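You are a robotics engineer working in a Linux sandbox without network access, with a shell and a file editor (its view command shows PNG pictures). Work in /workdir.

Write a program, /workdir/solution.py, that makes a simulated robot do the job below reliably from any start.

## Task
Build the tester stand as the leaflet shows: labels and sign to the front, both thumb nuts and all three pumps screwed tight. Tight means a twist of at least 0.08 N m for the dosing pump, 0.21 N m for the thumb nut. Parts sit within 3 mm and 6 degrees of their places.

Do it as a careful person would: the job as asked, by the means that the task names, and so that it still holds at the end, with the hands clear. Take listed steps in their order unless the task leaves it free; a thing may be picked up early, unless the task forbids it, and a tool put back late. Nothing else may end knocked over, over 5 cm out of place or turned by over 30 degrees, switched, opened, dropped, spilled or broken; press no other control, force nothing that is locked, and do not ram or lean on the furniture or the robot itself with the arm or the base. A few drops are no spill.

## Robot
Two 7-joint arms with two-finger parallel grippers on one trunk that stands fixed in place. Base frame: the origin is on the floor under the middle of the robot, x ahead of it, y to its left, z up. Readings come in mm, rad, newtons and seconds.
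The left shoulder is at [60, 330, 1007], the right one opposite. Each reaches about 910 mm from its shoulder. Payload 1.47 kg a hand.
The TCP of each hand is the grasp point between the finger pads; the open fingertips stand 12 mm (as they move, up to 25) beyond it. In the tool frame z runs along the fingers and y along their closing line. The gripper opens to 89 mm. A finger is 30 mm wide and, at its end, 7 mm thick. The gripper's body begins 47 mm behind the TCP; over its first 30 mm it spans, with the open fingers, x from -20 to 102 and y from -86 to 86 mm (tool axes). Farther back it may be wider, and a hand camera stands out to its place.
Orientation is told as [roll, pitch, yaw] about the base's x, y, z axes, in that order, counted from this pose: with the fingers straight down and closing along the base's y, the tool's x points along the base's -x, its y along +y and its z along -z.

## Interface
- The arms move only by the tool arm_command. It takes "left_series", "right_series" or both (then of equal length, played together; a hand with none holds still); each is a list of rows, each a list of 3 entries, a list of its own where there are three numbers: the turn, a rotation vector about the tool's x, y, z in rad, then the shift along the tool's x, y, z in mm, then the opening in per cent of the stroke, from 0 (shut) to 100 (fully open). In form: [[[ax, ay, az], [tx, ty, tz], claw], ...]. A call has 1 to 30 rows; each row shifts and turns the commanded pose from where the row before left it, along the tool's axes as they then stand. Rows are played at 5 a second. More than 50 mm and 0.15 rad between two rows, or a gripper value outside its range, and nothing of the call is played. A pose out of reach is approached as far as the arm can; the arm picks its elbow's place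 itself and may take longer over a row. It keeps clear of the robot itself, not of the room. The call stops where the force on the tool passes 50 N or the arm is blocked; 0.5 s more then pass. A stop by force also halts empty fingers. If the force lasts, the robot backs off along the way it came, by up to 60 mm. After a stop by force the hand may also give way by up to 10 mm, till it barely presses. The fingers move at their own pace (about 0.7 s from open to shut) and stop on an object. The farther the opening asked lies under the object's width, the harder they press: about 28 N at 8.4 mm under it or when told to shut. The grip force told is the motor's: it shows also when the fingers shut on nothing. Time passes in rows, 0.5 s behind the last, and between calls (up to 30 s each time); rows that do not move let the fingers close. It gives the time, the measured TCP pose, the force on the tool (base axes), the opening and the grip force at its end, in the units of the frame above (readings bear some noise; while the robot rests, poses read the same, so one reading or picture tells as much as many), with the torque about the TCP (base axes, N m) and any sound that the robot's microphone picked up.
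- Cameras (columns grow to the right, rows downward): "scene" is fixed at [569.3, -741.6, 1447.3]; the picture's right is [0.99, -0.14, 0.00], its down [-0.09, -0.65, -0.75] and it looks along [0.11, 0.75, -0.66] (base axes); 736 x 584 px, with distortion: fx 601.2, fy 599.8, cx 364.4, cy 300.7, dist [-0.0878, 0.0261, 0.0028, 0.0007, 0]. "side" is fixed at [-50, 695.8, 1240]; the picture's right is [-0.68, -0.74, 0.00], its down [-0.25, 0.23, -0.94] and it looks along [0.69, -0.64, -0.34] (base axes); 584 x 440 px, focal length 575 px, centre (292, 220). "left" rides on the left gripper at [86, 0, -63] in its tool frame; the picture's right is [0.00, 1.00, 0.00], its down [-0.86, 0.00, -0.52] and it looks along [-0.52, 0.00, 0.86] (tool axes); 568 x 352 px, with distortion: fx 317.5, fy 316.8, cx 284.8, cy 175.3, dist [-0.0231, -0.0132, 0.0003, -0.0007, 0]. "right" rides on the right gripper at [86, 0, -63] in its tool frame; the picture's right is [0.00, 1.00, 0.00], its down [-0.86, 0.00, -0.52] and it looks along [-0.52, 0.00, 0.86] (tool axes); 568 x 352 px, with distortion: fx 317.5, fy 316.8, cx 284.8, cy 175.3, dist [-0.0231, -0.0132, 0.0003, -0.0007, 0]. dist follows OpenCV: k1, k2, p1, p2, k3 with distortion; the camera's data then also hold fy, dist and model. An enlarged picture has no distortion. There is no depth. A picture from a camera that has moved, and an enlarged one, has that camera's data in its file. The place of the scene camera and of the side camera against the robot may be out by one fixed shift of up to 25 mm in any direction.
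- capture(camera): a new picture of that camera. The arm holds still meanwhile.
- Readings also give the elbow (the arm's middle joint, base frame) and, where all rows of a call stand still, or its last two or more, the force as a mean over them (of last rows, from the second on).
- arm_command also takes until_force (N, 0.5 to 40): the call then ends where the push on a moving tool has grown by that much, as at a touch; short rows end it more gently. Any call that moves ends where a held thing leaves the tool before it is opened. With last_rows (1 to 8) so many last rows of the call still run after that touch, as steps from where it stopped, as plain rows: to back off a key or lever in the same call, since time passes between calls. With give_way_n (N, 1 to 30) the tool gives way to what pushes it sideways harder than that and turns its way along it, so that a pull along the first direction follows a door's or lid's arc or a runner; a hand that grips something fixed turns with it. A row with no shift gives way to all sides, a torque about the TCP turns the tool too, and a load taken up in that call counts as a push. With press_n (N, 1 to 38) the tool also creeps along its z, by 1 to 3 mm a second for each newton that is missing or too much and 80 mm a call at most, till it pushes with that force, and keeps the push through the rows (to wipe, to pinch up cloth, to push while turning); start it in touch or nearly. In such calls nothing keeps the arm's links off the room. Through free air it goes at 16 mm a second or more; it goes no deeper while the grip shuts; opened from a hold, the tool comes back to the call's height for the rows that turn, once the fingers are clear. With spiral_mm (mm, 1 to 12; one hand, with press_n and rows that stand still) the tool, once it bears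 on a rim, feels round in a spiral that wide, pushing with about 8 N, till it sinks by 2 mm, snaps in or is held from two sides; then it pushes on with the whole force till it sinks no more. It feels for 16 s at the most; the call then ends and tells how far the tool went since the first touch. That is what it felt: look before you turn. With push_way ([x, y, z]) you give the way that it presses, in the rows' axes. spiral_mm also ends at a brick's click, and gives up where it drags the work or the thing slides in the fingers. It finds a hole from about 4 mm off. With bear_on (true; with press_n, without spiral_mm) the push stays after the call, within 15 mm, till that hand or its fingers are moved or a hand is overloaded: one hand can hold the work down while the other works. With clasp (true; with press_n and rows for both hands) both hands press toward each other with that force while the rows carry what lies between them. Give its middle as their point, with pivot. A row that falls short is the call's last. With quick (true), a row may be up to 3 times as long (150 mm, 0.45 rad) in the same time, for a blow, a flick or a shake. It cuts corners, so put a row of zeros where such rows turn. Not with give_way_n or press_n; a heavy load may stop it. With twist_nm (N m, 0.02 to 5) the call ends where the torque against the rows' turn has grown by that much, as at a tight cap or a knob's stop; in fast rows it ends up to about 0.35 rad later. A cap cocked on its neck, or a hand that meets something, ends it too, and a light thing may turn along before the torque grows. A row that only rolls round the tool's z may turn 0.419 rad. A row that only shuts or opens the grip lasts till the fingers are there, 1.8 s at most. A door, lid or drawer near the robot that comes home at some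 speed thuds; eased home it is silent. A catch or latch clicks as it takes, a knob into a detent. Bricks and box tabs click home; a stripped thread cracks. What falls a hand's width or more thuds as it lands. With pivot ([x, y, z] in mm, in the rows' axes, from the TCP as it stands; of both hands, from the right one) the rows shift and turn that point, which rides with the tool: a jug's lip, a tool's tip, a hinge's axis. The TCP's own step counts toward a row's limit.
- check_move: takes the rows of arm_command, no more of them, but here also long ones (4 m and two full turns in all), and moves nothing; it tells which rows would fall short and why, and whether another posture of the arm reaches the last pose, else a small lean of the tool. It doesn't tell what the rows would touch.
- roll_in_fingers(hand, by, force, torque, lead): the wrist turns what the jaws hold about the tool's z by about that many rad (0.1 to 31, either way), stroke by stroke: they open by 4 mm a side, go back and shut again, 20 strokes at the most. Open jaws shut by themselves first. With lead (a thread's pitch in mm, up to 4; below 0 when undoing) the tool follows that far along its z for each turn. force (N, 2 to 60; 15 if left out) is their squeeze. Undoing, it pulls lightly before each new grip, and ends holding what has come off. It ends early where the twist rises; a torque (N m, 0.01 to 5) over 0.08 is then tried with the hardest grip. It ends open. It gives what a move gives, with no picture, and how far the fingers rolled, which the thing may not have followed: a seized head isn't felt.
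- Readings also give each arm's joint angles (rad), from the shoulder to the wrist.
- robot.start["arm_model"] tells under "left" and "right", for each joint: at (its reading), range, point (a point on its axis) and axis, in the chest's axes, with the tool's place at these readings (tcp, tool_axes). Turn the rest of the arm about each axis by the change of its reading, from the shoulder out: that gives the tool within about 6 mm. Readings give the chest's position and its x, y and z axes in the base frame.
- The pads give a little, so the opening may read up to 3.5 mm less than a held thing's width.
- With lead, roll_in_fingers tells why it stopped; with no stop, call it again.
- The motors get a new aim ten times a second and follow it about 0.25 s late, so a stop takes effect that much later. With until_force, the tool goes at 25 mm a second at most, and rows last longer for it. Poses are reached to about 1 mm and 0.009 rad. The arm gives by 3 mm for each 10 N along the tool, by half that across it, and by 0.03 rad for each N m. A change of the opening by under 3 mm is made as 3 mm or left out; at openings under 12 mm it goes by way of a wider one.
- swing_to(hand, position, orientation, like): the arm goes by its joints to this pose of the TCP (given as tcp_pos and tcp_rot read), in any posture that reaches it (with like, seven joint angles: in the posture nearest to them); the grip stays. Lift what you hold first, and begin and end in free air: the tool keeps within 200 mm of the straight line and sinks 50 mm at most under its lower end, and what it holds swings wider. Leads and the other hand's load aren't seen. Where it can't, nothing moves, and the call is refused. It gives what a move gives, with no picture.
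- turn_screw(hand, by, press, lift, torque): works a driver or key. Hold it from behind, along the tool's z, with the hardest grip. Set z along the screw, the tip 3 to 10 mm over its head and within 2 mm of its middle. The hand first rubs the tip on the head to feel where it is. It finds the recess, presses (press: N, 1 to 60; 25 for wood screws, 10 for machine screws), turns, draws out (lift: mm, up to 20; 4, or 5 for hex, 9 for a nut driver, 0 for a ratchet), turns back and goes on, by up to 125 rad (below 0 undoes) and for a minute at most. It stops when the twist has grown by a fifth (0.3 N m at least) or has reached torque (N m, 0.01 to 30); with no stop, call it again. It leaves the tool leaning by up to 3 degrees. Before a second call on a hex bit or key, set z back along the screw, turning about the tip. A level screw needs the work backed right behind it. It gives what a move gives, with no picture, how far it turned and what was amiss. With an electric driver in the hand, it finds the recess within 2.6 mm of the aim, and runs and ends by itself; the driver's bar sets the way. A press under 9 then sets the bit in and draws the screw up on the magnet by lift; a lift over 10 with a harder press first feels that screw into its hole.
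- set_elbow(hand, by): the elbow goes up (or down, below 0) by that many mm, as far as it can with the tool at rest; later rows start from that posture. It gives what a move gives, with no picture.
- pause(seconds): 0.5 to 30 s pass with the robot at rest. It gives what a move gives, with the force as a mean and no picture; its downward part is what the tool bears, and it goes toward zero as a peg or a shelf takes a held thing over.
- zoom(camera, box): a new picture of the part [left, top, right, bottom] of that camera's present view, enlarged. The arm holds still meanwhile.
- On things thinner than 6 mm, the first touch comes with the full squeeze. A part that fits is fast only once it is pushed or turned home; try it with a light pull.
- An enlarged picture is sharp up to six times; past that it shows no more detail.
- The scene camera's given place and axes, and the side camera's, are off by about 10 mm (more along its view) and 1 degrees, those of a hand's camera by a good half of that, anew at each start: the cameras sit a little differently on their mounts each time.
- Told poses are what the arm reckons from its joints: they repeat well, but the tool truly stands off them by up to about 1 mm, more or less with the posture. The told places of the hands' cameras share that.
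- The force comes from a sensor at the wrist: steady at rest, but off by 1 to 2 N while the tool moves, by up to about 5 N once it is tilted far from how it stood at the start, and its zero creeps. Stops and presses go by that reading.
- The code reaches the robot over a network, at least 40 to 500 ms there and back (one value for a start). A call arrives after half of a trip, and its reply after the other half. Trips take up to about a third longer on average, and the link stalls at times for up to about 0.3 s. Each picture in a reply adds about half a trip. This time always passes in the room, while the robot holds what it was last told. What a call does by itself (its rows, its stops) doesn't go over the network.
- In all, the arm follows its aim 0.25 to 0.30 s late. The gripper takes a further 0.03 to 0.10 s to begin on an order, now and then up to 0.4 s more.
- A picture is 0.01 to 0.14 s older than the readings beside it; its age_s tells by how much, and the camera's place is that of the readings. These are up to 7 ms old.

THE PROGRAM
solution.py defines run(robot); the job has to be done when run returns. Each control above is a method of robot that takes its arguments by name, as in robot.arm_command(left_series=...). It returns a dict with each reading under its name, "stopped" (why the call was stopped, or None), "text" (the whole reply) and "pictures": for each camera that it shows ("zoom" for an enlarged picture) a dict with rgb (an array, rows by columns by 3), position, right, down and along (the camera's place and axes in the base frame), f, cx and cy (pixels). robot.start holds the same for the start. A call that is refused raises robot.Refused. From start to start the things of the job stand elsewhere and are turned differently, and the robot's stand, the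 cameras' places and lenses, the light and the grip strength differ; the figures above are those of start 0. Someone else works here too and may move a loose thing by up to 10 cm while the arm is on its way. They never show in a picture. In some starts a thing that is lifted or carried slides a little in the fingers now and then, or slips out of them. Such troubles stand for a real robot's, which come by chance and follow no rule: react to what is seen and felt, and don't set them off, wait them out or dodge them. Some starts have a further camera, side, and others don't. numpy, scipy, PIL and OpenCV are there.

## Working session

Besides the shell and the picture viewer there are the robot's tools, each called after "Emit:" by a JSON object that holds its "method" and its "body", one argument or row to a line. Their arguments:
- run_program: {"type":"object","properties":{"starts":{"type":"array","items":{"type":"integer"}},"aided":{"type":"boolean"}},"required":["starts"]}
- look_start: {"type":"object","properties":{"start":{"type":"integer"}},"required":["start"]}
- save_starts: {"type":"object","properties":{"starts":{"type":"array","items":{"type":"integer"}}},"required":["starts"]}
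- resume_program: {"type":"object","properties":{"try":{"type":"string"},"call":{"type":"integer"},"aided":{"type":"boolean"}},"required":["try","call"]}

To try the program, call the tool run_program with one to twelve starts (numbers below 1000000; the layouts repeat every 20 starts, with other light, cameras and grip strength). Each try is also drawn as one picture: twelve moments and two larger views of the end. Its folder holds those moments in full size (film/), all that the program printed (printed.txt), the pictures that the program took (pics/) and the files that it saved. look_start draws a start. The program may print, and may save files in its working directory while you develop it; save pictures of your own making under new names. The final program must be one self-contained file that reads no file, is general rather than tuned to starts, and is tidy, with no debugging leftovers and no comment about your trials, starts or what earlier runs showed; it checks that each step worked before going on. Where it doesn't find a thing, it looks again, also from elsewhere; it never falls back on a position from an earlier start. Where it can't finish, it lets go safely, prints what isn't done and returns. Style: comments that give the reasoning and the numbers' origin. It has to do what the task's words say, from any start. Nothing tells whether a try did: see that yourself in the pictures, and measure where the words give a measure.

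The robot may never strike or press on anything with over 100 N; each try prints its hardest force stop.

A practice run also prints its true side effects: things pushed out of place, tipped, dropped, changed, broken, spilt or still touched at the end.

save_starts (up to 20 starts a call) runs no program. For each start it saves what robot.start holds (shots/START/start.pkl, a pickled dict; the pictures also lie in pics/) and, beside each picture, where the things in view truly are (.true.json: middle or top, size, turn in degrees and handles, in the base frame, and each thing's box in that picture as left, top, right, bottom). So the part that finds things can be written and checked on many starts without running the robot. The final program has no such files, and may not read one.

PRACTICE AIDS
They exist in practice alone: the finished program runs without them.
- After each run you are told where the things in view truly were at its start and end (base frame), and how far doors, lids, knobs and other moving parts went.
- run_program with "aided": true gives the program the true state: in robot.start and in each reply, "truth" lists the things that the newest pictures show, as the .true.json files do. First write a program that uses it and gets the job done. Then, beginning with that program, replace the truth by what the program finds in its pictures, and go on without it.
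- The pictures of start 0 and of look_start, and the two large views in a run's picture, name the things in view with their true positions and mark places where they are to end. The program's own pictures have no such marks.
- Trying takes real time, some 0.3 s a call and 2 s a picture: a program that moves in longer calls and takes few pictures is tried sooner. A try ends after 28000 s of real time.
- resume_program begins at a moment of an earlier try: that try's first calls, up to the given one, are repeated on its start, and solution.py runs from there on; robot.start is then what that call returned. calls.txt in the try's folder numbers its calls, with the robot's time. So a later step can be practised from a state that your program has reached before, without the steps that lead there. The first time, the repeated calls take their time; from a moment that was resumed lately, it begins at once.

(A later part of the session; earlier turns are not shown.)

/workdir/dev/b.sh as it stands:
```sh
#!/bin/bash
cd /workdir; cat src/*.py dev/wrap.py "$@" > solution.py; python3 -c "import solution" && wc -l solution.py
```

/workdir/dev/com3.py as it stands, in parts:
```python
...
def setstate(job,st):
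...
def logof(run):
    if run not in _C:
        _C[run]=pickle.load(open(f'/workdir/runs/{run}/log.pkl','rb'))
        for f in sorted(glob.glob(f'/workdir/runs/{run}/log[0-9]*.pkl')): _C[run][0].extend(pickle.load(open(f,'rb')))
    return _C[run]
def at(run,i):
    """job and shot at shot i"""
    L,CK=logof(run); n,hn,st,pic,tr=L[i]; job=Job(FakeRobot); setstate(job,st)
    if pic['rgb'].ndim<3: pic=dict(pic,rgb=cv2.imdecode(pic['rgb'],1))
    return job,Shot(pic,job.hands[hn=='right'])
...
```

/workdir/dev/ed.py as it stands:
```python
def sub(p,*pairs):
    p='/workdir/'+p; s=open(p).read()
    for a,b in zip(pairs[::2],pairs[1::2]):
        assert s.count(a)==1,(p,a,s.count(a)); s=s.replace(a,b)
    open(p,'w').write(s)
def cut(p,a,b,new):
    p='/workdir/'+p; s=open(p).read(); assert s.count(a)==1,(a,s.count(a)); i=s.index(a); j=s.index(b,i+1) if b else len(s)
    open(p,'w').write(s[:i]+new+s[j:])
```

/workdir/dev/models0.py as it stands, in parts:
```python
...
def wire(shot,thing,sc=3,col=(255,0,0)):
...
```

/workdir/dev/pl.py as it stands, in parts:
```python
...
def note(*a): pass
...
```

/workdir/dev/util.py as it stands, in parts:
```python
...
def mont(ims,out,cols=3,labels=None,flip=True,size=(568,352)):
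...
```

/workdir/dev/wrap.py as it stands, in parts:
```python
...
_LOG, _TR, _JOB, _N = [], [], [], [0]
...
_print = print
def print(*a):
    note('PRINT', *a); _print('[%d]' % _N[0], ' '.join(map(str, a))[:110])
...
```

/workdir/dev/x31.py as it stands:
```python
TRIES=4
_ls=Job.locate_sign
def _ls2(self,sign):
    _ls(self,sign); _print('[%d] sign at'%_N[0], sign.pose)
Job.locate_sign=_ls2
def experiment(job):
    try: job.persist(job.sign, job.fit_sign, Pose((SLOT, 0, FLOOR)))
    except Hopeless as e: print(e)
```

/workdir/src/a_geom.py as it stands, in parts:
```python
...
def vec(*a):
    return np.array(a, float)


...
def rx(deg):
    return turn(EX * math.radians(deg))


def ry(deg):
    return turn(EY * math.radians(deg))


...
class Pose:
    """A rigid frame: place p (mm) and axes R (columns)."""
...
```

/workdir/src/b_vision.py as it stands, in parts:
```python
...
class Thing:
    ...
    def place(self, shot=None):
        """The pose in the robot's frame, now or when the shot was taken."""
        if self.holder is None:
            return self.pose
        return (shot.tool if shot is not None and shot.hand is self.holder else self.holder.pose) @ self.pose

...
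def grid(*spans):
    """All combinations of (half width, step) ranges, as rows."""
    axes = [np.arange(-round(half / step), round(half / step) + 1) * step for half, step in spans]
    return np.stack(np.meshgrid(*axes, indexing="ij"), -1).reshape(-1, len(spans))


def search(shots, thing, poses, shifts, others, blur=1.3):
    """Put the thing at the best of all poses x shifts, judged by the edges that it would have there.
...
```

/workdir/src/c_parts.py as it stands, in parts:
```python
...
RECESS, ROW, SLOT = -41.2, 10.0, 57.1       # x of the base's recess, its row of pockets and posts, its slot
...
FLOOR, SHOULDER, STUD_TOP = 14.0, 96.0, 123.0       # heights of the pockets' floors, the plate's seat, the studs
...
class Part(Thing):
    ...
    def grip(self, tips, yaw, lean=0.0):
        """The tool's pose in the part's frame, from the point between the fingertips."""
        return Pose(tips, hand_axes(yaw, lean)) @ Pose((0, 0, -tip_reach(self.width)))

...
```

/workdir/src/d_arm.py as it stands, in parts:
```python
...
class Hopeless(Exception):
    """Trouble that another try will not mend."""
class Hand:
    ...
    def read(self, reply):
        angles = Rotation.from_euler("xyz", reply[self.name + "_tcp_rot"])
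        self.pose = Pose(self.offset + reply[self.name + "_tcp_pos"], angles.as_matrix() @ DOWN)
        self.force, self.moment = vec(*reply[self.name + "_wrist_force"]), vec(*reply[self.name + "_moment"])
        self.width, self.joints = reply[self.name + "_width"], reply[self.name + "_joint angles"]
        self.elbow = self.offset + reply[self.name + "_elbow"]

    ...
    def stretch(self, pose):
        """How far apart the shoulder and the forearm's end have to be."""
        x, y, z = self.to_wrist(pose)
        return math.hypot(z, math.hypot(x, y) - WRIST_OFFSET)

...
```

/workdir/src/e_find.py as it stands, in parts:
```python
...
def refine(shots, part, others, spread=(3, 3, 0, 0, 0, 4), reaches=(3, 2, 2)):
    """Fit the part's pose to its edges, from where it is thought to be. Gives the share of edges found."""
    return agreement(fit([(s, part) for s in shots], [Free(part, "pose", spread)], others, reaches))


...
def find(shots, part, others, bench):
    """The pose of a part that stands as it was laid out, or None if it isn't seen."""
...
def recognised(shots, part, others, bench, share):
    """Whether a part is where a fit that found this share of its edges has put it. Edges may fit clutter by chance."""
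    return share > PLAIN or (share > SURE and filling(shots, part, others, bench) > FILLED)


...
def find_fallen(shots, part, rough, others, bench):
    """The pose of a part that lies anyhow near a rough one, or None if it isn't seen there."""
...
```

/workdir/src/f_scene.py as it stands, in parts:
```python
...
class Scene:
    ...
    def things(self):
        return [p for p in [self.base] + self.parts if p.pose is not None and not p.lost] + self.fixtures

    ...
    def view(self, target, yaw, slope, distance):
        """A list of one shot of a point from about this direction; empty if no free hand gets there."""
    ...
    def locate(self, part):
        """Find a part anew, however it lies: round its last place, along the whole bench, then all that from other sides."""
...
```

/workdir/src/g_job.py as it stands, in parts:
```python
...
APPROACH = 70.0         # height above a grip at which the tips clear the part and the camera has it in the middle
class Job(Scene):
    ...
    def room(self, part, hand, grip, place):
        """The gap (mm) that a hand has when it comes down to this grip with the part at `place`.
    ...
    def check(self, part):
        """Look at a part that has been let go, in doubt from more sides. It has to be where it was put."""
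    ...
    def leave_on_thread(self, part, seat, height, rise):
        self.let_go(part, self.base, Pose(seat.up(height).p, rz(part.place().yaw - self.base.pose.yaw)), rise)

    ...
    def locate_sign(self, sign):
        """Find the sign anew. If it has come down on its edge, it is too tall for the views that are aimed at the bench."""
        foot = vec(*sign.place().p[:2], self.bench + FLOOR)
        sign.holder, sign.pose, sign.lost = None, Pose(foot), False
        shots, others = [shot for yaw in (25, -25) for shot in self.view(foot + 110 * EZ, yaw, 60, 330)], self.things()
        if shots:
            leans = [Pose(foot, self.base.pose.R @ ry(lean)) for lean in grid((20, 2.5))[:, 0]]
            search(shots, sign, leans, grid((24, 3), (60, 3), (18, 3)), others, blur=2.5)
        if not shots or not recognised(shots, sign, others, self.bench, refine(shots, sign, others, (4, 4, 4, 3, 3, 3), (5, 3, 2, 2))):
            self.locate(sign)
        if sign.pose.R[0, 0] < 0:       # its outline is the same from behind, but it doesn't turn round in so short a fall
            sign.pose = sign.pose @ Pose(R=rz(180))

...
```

View /workdir/pics/m.png

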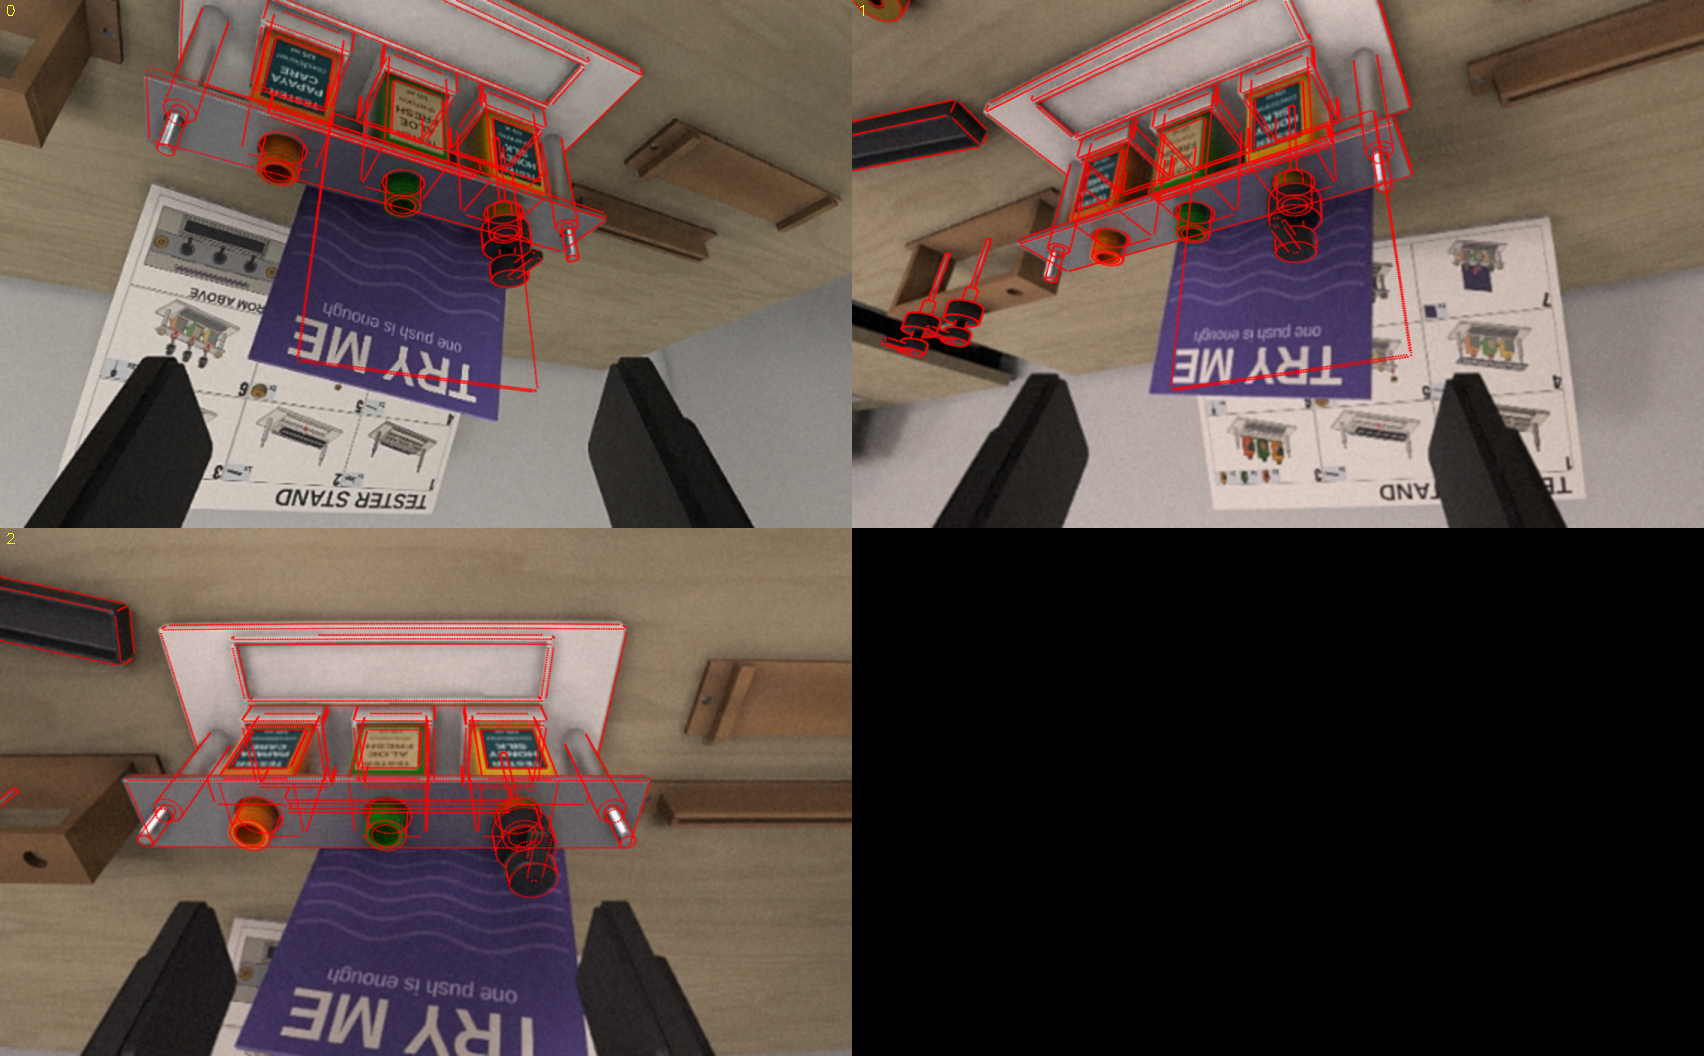

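```bash
cd /workdir; cat > /tmp/e.py <<'E'
exec(open('/workdir/dev/ed.py').read())
cut('src/g_job.py','''        foot = vec(*sign.place().p[:2], self.bench + FLOOR)''','''        if sign.pose.R[0, 0] < 0: ''','''        below = Pose((*sign.place().p[:2], self.bench + FLOOR))
        sign.holder, sign.pose, sign.lost = None, below, False
        shots = [shot for yaw in (25, -25) for shot in self.view(below(sign.middle), yaw, 60, 330)]
        sign.pose = find_fallen(shots, sign, below, self.things(), self.bench) if len(shots) > 1 else None
        if sign.pose is None:
            self.locate(sign)
''')
E
python3 /tmp/e.py; grep -n -A14 "def locate_sign" src/g_job.py; dev/b.sh; cat > /tmp/a.py <<'E'
exec(open('/workdir/dev/com3.py').read())
j,s0=at('070_start22',0); j,s1=at('070_start22',1); s0.hand=j.hands[0]
p=find_fallen([s0,s1],j.sign,j.sign.pose,j.things(),j.bench); print(p, p(j.sign.middle)); j.sign.pose=p
mont([wire(s,[j.sign],sc=2) for s in (s0,s1)],'pics/m.png',cols=2,labels=[0,1],flip=False,size=(852,528))
E
python3 /tmp/a.py
```

```text
542:    def locate_sign(self, sign):
543-        """Find the sign anew. If it has come down on its edge, it is too tall for the views that are aimed at the bench."""
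544-        below = Pose((*sign.place().p[:2], self.bench + FLOOR))
545-        sign.holder, sign.pose, sign.lost = None, below, False
546-        shots = [shot for yaw in (25, -25) for shot in self.view(below(sign.middle), yaw, 60, 330)]
547-        sign.pose = find_fallen(shots, sign, below, self.things(), self.bench) if len(shots) > 1 else None
548-        if sign.pose is None:
549-            self.locate(sign)
550-        if sign.pose.R[0, 0] < 0:       # its outline is the same from behind, but it doesn't turn round in so short a fall
551-            sign.pose = sign.pose @ Pose(R=rz(180))
552-
553-    def fit_sign(self, sign, seat):
554-        if sign.lost:
555-            self.locate_sign(sign)
556-        off = (self.base.pose @ seat).inv @ sign.place()
2295 solution.pyTraceback (most recent call last):
  File "/tmp/a.py", line 3, in <module>
    p=find_fallen([s0,s1],j.sign,j.sign.pose,j.things(),j.bench); print(p, p(j.sign.middle)); j.sign.pose=p
                                                                           ~^^^^^^^^^^^^^^^
TypeError: 'NoneType' object is not callable
```

View /workdir/pics/m.png

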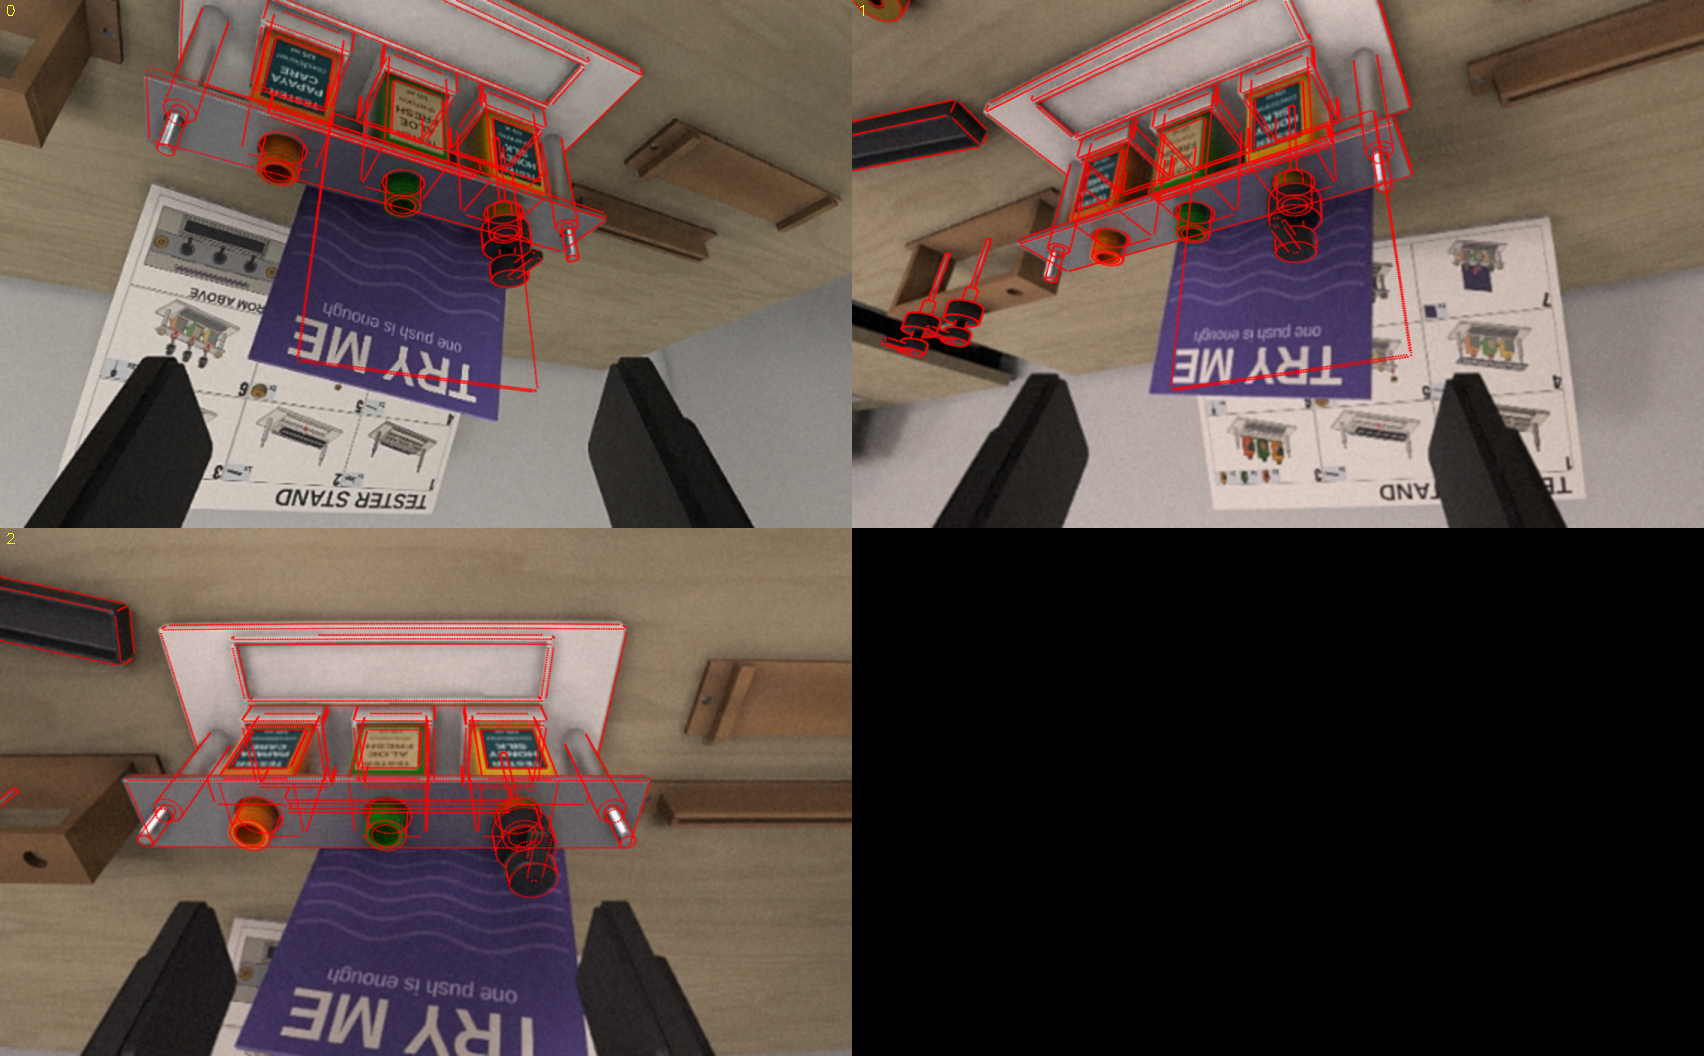

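```bash
cd /workdir; cat > /tmp/a.py <<'E'
exec(open('/workdir/dev/com3.py').read())
import time
j,s0=at('070_start22',0); j,s1=at('070_start22',1); s0.hand=j.hands[0]
sign=j.sign; shots=[s0,s1]; others=j.things(); below=sign.pose; t=time.time()
top=Pose((0,0,140))
leans=[below@top@Pose(R=rx(a)@ry(b))@top.inv for a,b in grid((12,4),(20,4))]
search(shots,sign,leans,grid((40,4),(60,4),(20,4)),others,blur=3.4)
print(sign.pose,time.time()-t)
sh=refine(shots,sign,others,(4,4,4,3,3,3),(8,5,3,2,2)); print(sh,sign.pose,sign.pose(sign.middle),recognised(shots,sign,others,j.bench,sh))
mont([wire(s,[j.sign],sc=2) for s in (s0,s1)],'pics/m.png',cols=2,labels=[0,1],flip=False,size=(852,528))
E
python3 /tmp/a.py
```

```text
(776.8, 39.3, 764.2; yaw -0.0, tilt 8.9) 18.266271114349365
0.8951310861423221 (759.9, 37.1, 765.6; yaw -0.3, tilt 7.5) [763.74  25.39 859.82] True
```

```bash
cd /workdir; cat > /tmp/e.py <<'E'
exec(open('/workdir/dev/ed.py').read())
cut('src/g_job.py','''        below = Pose((*sign.place().p[:2], self.bench + FLOOR))''','''        if sign.pose.R[0, 0] < 0: ''','''        below, top = Pose((*sign.place().p[:2], self.bench + FLOOR)), Pose((0, 0, 140))     # the stand may hide all but its top
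        sign.holder, sign.pose, sign.lost = None, below, False
        shots, others = [shot for yaw in (25, -25) for shot in self.view(below(sign.middle), yaw, 60, 330)], self.things()
        leans = [below @ top @ Pose(R=rx(along) @ ry(across)) @ top.inv for along, across in grid((12, 4), (20, 4))]
        search(shots, sign, leans, grid((40, 4), (60, 4), (20, 4)), others, blur=3.4)
        if not recognised(shots, sign, others, self.bench, refine(shots, sign, others, (4, 4, 4, 3, 3, 3), (8, 5, 3, 2, 2))):
            self.locate(sign)
''')
E
python3 /tmp/e.py; python3 dev/res.py 069_start22 L0 dev/x31.py
```

```text
2333 solution.py
resume 069_start22 call 148 [148]
```

Emit:
{"method": "resume_program", "body": {
  "try": "069_start22",
  "call": 148
}}

```text
start 22: the program ran to its end; ended at 347 s after 6 calls; force stops 0; side effects: none; picture: runs/071_start22/film.png
truly, at the start (base frame, mm): tester bottle middle [580.0, 296.0, 792.0], turned -68.0 degrees; tester bottle middle [542.0, 411.0, 792.0], turned -118.0 degrees; tester bottle middle [553.0, 110.0, 792.0], turned -99.0 degrees; locking plate middle [685.0, 330.0, 758.0], turned -90.0 degrees; drip tray middle [615.0, -262.0, 749.0], turned -104.0 degrees; tester sign middle [770.0, 290.0, 841.0], turned -90.0 degrees; dosing pump middle [748.0, -230.0, 812.0], turned -90.0 degrees; dosing pump middle [748.0, -300.0, 812.0], turned -90.0 degrees; dosing pump middle [748.0, -370.0, 812.0], turned -90.0 degrees; thumb nut middle [542.0, -121.0, 748.0], turned -97.0 degrees; thumb nut middle [535.0, -291.0, 748.0], turned -105.0 degrees
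truly, at the end (base frame, mm): tester bottle middle [711.0, 72.0, 806.0], turned -90.0 degrees; tester bottle middle [710.0, 0.0, 806.0], turned -90.0 degrees; tester bottle middle [710.0, -72.0, 806.0], turned -90.0 degrees; locking plate middle [710.0, 0.0, 839.0], turned -90.0 degrees; drip tray middle [615.0, -262.0, 749.0], turned -104.0 degrees; tester sign middle [763.0, 26.0, 858.0], turned -90.0 degrees; dosing pump middle [704.0, 72.0, 833.0], turned -91.0 degrees; dosing pump middle [748.0, -300.0, 812.0], turned -90.0 degrees; dosing pump middle [748.0, -370.0, 812.0], turned -90.0 degrees; thumb nut middle [542.0, -121.0, 748.0], turned -97.0 degrees; thumb nut middle [535.0, -291.0, 748.0], turned -105.0 degrees; tester stand base middle [700.0, 0.0, 801.0], turned -90.0 degrees
[6] sign at (760.2, 38.0, 764.8; yaw -0.3, tilt 7.8)
[6] the fingers can't get at the sign as it lies
calls 6 shots 2 wall 33
```

```bash
cd /workdir; cat > /tmp/a.py <<'E'
exec(open('/workdir/dev/com3.py').read())
j,s1=at('071_start22',1); sign=j.sign
_,CK=logof('071_start22'); setstate(j,CK[-1][1]); print(sign.pose)
goal=j.base.pose@Pose((SLOT,0,FLOOR))
for y in (-63,-70):
  for lean in (-50,-55,-60,-65):
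    g=sign.grip((0,y,166),90,lean)
    print(y,lean,[(h.name,round(j.room(sign,h,g,sign.pose),1),round(h.stretch(sign.pose@g)),round(j.room(sign,h,g,goal),1),round(h.stretch(goal@g))) for h in j.hands])
E
python3 /tmp/a.py
```

```text
(760.2, 38.0, 764.8; yaw -0.3, tilt 7.8)
-63 -50 [('left', 0.0, 674, np.float64(20.0), 653), ('right', 0.0, 798, 0.0, 785)]
-63 -55 [('left', 0.0, 667, np.float64(20.0), 648), ('right', 0.0, 806, 0.0, 792)]
-63 -60 [('left', 0.0, 661, np.float64(20.0), 643), ('right', 0.0, 813, 0.0, 799)]
-63 -65 [('left', 0.0, 656, np.float64(20.0), 640), ('right', 0.0, 819, 0.0, 806)]
-70 -50 [('left', 0.0, 676, 0.0, 655), ('right', 0.0, 794, 0.0, 781)]
-70 -55 [('left', 0.0, 669, np.float64(20.0), 649), ('right', 0.0, 801, 0.0, 788)]
-70 -60 [('left', 0.0, 662, np.float64(20.0), 645), ('right', 0.0, 808, 0.0, 795)]
-70 -65 [('left', 0.0, 657, np.float64(20.0), 642), ('right', 0.0, 815, 0.0, 801)]
```

```bash
cd /workdir; python3 dev/res.py 069_start27 L3 dev/x31.py
```

```text
2333 solution.py
resume 069_start27 call 182 [34, 138, 140, 182]
```

Emit:
{"method": "resume_program", "body": {
  "try": "069_start27",
  "call": 182
}}

```text
start 27: the program ran to its end; ended at 610 s after 30 calls; force stops 0; side effects: none; picture: runs/072_start27/film.png
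truly, at the start (base frame, mm): tester bottle middle [594.0, 295.0, 792.0], turned -61.0 degrees; tester bottle middle [575.0, 397.0, 792.0], turned -75.0 degrees; tester bottle middle [591.0, 191.0, 792.0], turned -93.0 degrees; locking plate middle [685.0, 330.0, 758.0], turned -90.0 degrees; drip tray middle [677.0, -334.0, 749.0], turned -94.0 degrees; tester sign middle [770.0, 290.0, 841.0], turned -90.0 degrees; dosing pump middle [748.0, -230.0, 812.0], turned -90.0 degrees; dosing pump middle [748.0, -300.0, 812.0], turned -90.0 degrees; dosing pump middle [748.0, -370.0, 812.0], turned -90.0 degrees; thumb nut middle [558.0, -221.0, 748.0], turned -102.0 degrees; thumb nut middle [585.0, -284.0, 748.0], turned -68.0 degrees; tester stand base middle [700.0, 0.0, 801.0], turned -90.0 degrees
truly, at the end (base frame, mm): tester bottle middle [710.0, 71.0, 806.0], turned -90.0 degrees; tester bottle middle [710.0, -1.0, 806.0], turned -90.0 degrees; tester bottle middle [710.0, -72.0, 806.0], turned -90.0 degrees; locking plate middle [711.0, -1.0, 839.0], turned -90.0 degrees; drip tray middle [677.0, -334.0, 749.0], turned -94.0 degrees; tester sign middle [755.0, 0.0, 849.0], turned -90.0 degrees; dosing pump middle [704.0, 72.0, 833.0], turned -91.0 degrees; dosing pump middle [748.0, -300.0, 812.0], turned -90.0 degrees; dosing pump middle [748.0, -370.0, 812.0], turned -90.0 degrees; thumb nut middle [558.0, -221.0, 748.0], turned -102.0 degrees; thumb nut middle [585.0, -284.0, 748.0], turned -68.0 degrees; tester stand base middle [700.0, 0.0, 801.0], turned -90.0 degrees; leaflet middle [969.0, -76.0, 873.0], turned -82.0 degrees
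[6] sign at (758.5, -0.1, 753.8; yaw -0.1, tilt 2.9)
calls 30 shots 8 wall 92
```

```bash
cd /workdir; cp dev/h1.py dev/h5.py; sed -i "s/_PLAN = .*/_PLAN = dict(P={'drip tray': .7, 'bottle': .4, 'locking plate': .8, 'thumb nut': .7}, STEPS=7, FIRST=0)/" dev/h5.py; cat >> dev/h5.py <<'E'
def _noscrew(self, part, seat):
    if part.holder in self.hands:
        self.leave_on_thread(part, seat, part.thread.start, APPROACH); self.check(part)
Job.screw = _noscrew
import time as _tm
_T0=_tm.time()
_view0=Scene.view
def _view(self,*a):
    if _tm.time()-_T0>3300: raise Hopeless('harness wall time')
    return _view0(self,*a)
Scene.view=_view
def print(*a):
    note('PRINT', *a); t=' '.join(map(str, a)); _print('[%d]' % _N[0], t[t.find('HARNESS'):] if 'HARNESS' in t else t[:100])
E
dev/b.sh dev/h5.py
```

```text
2347 solution.py
```

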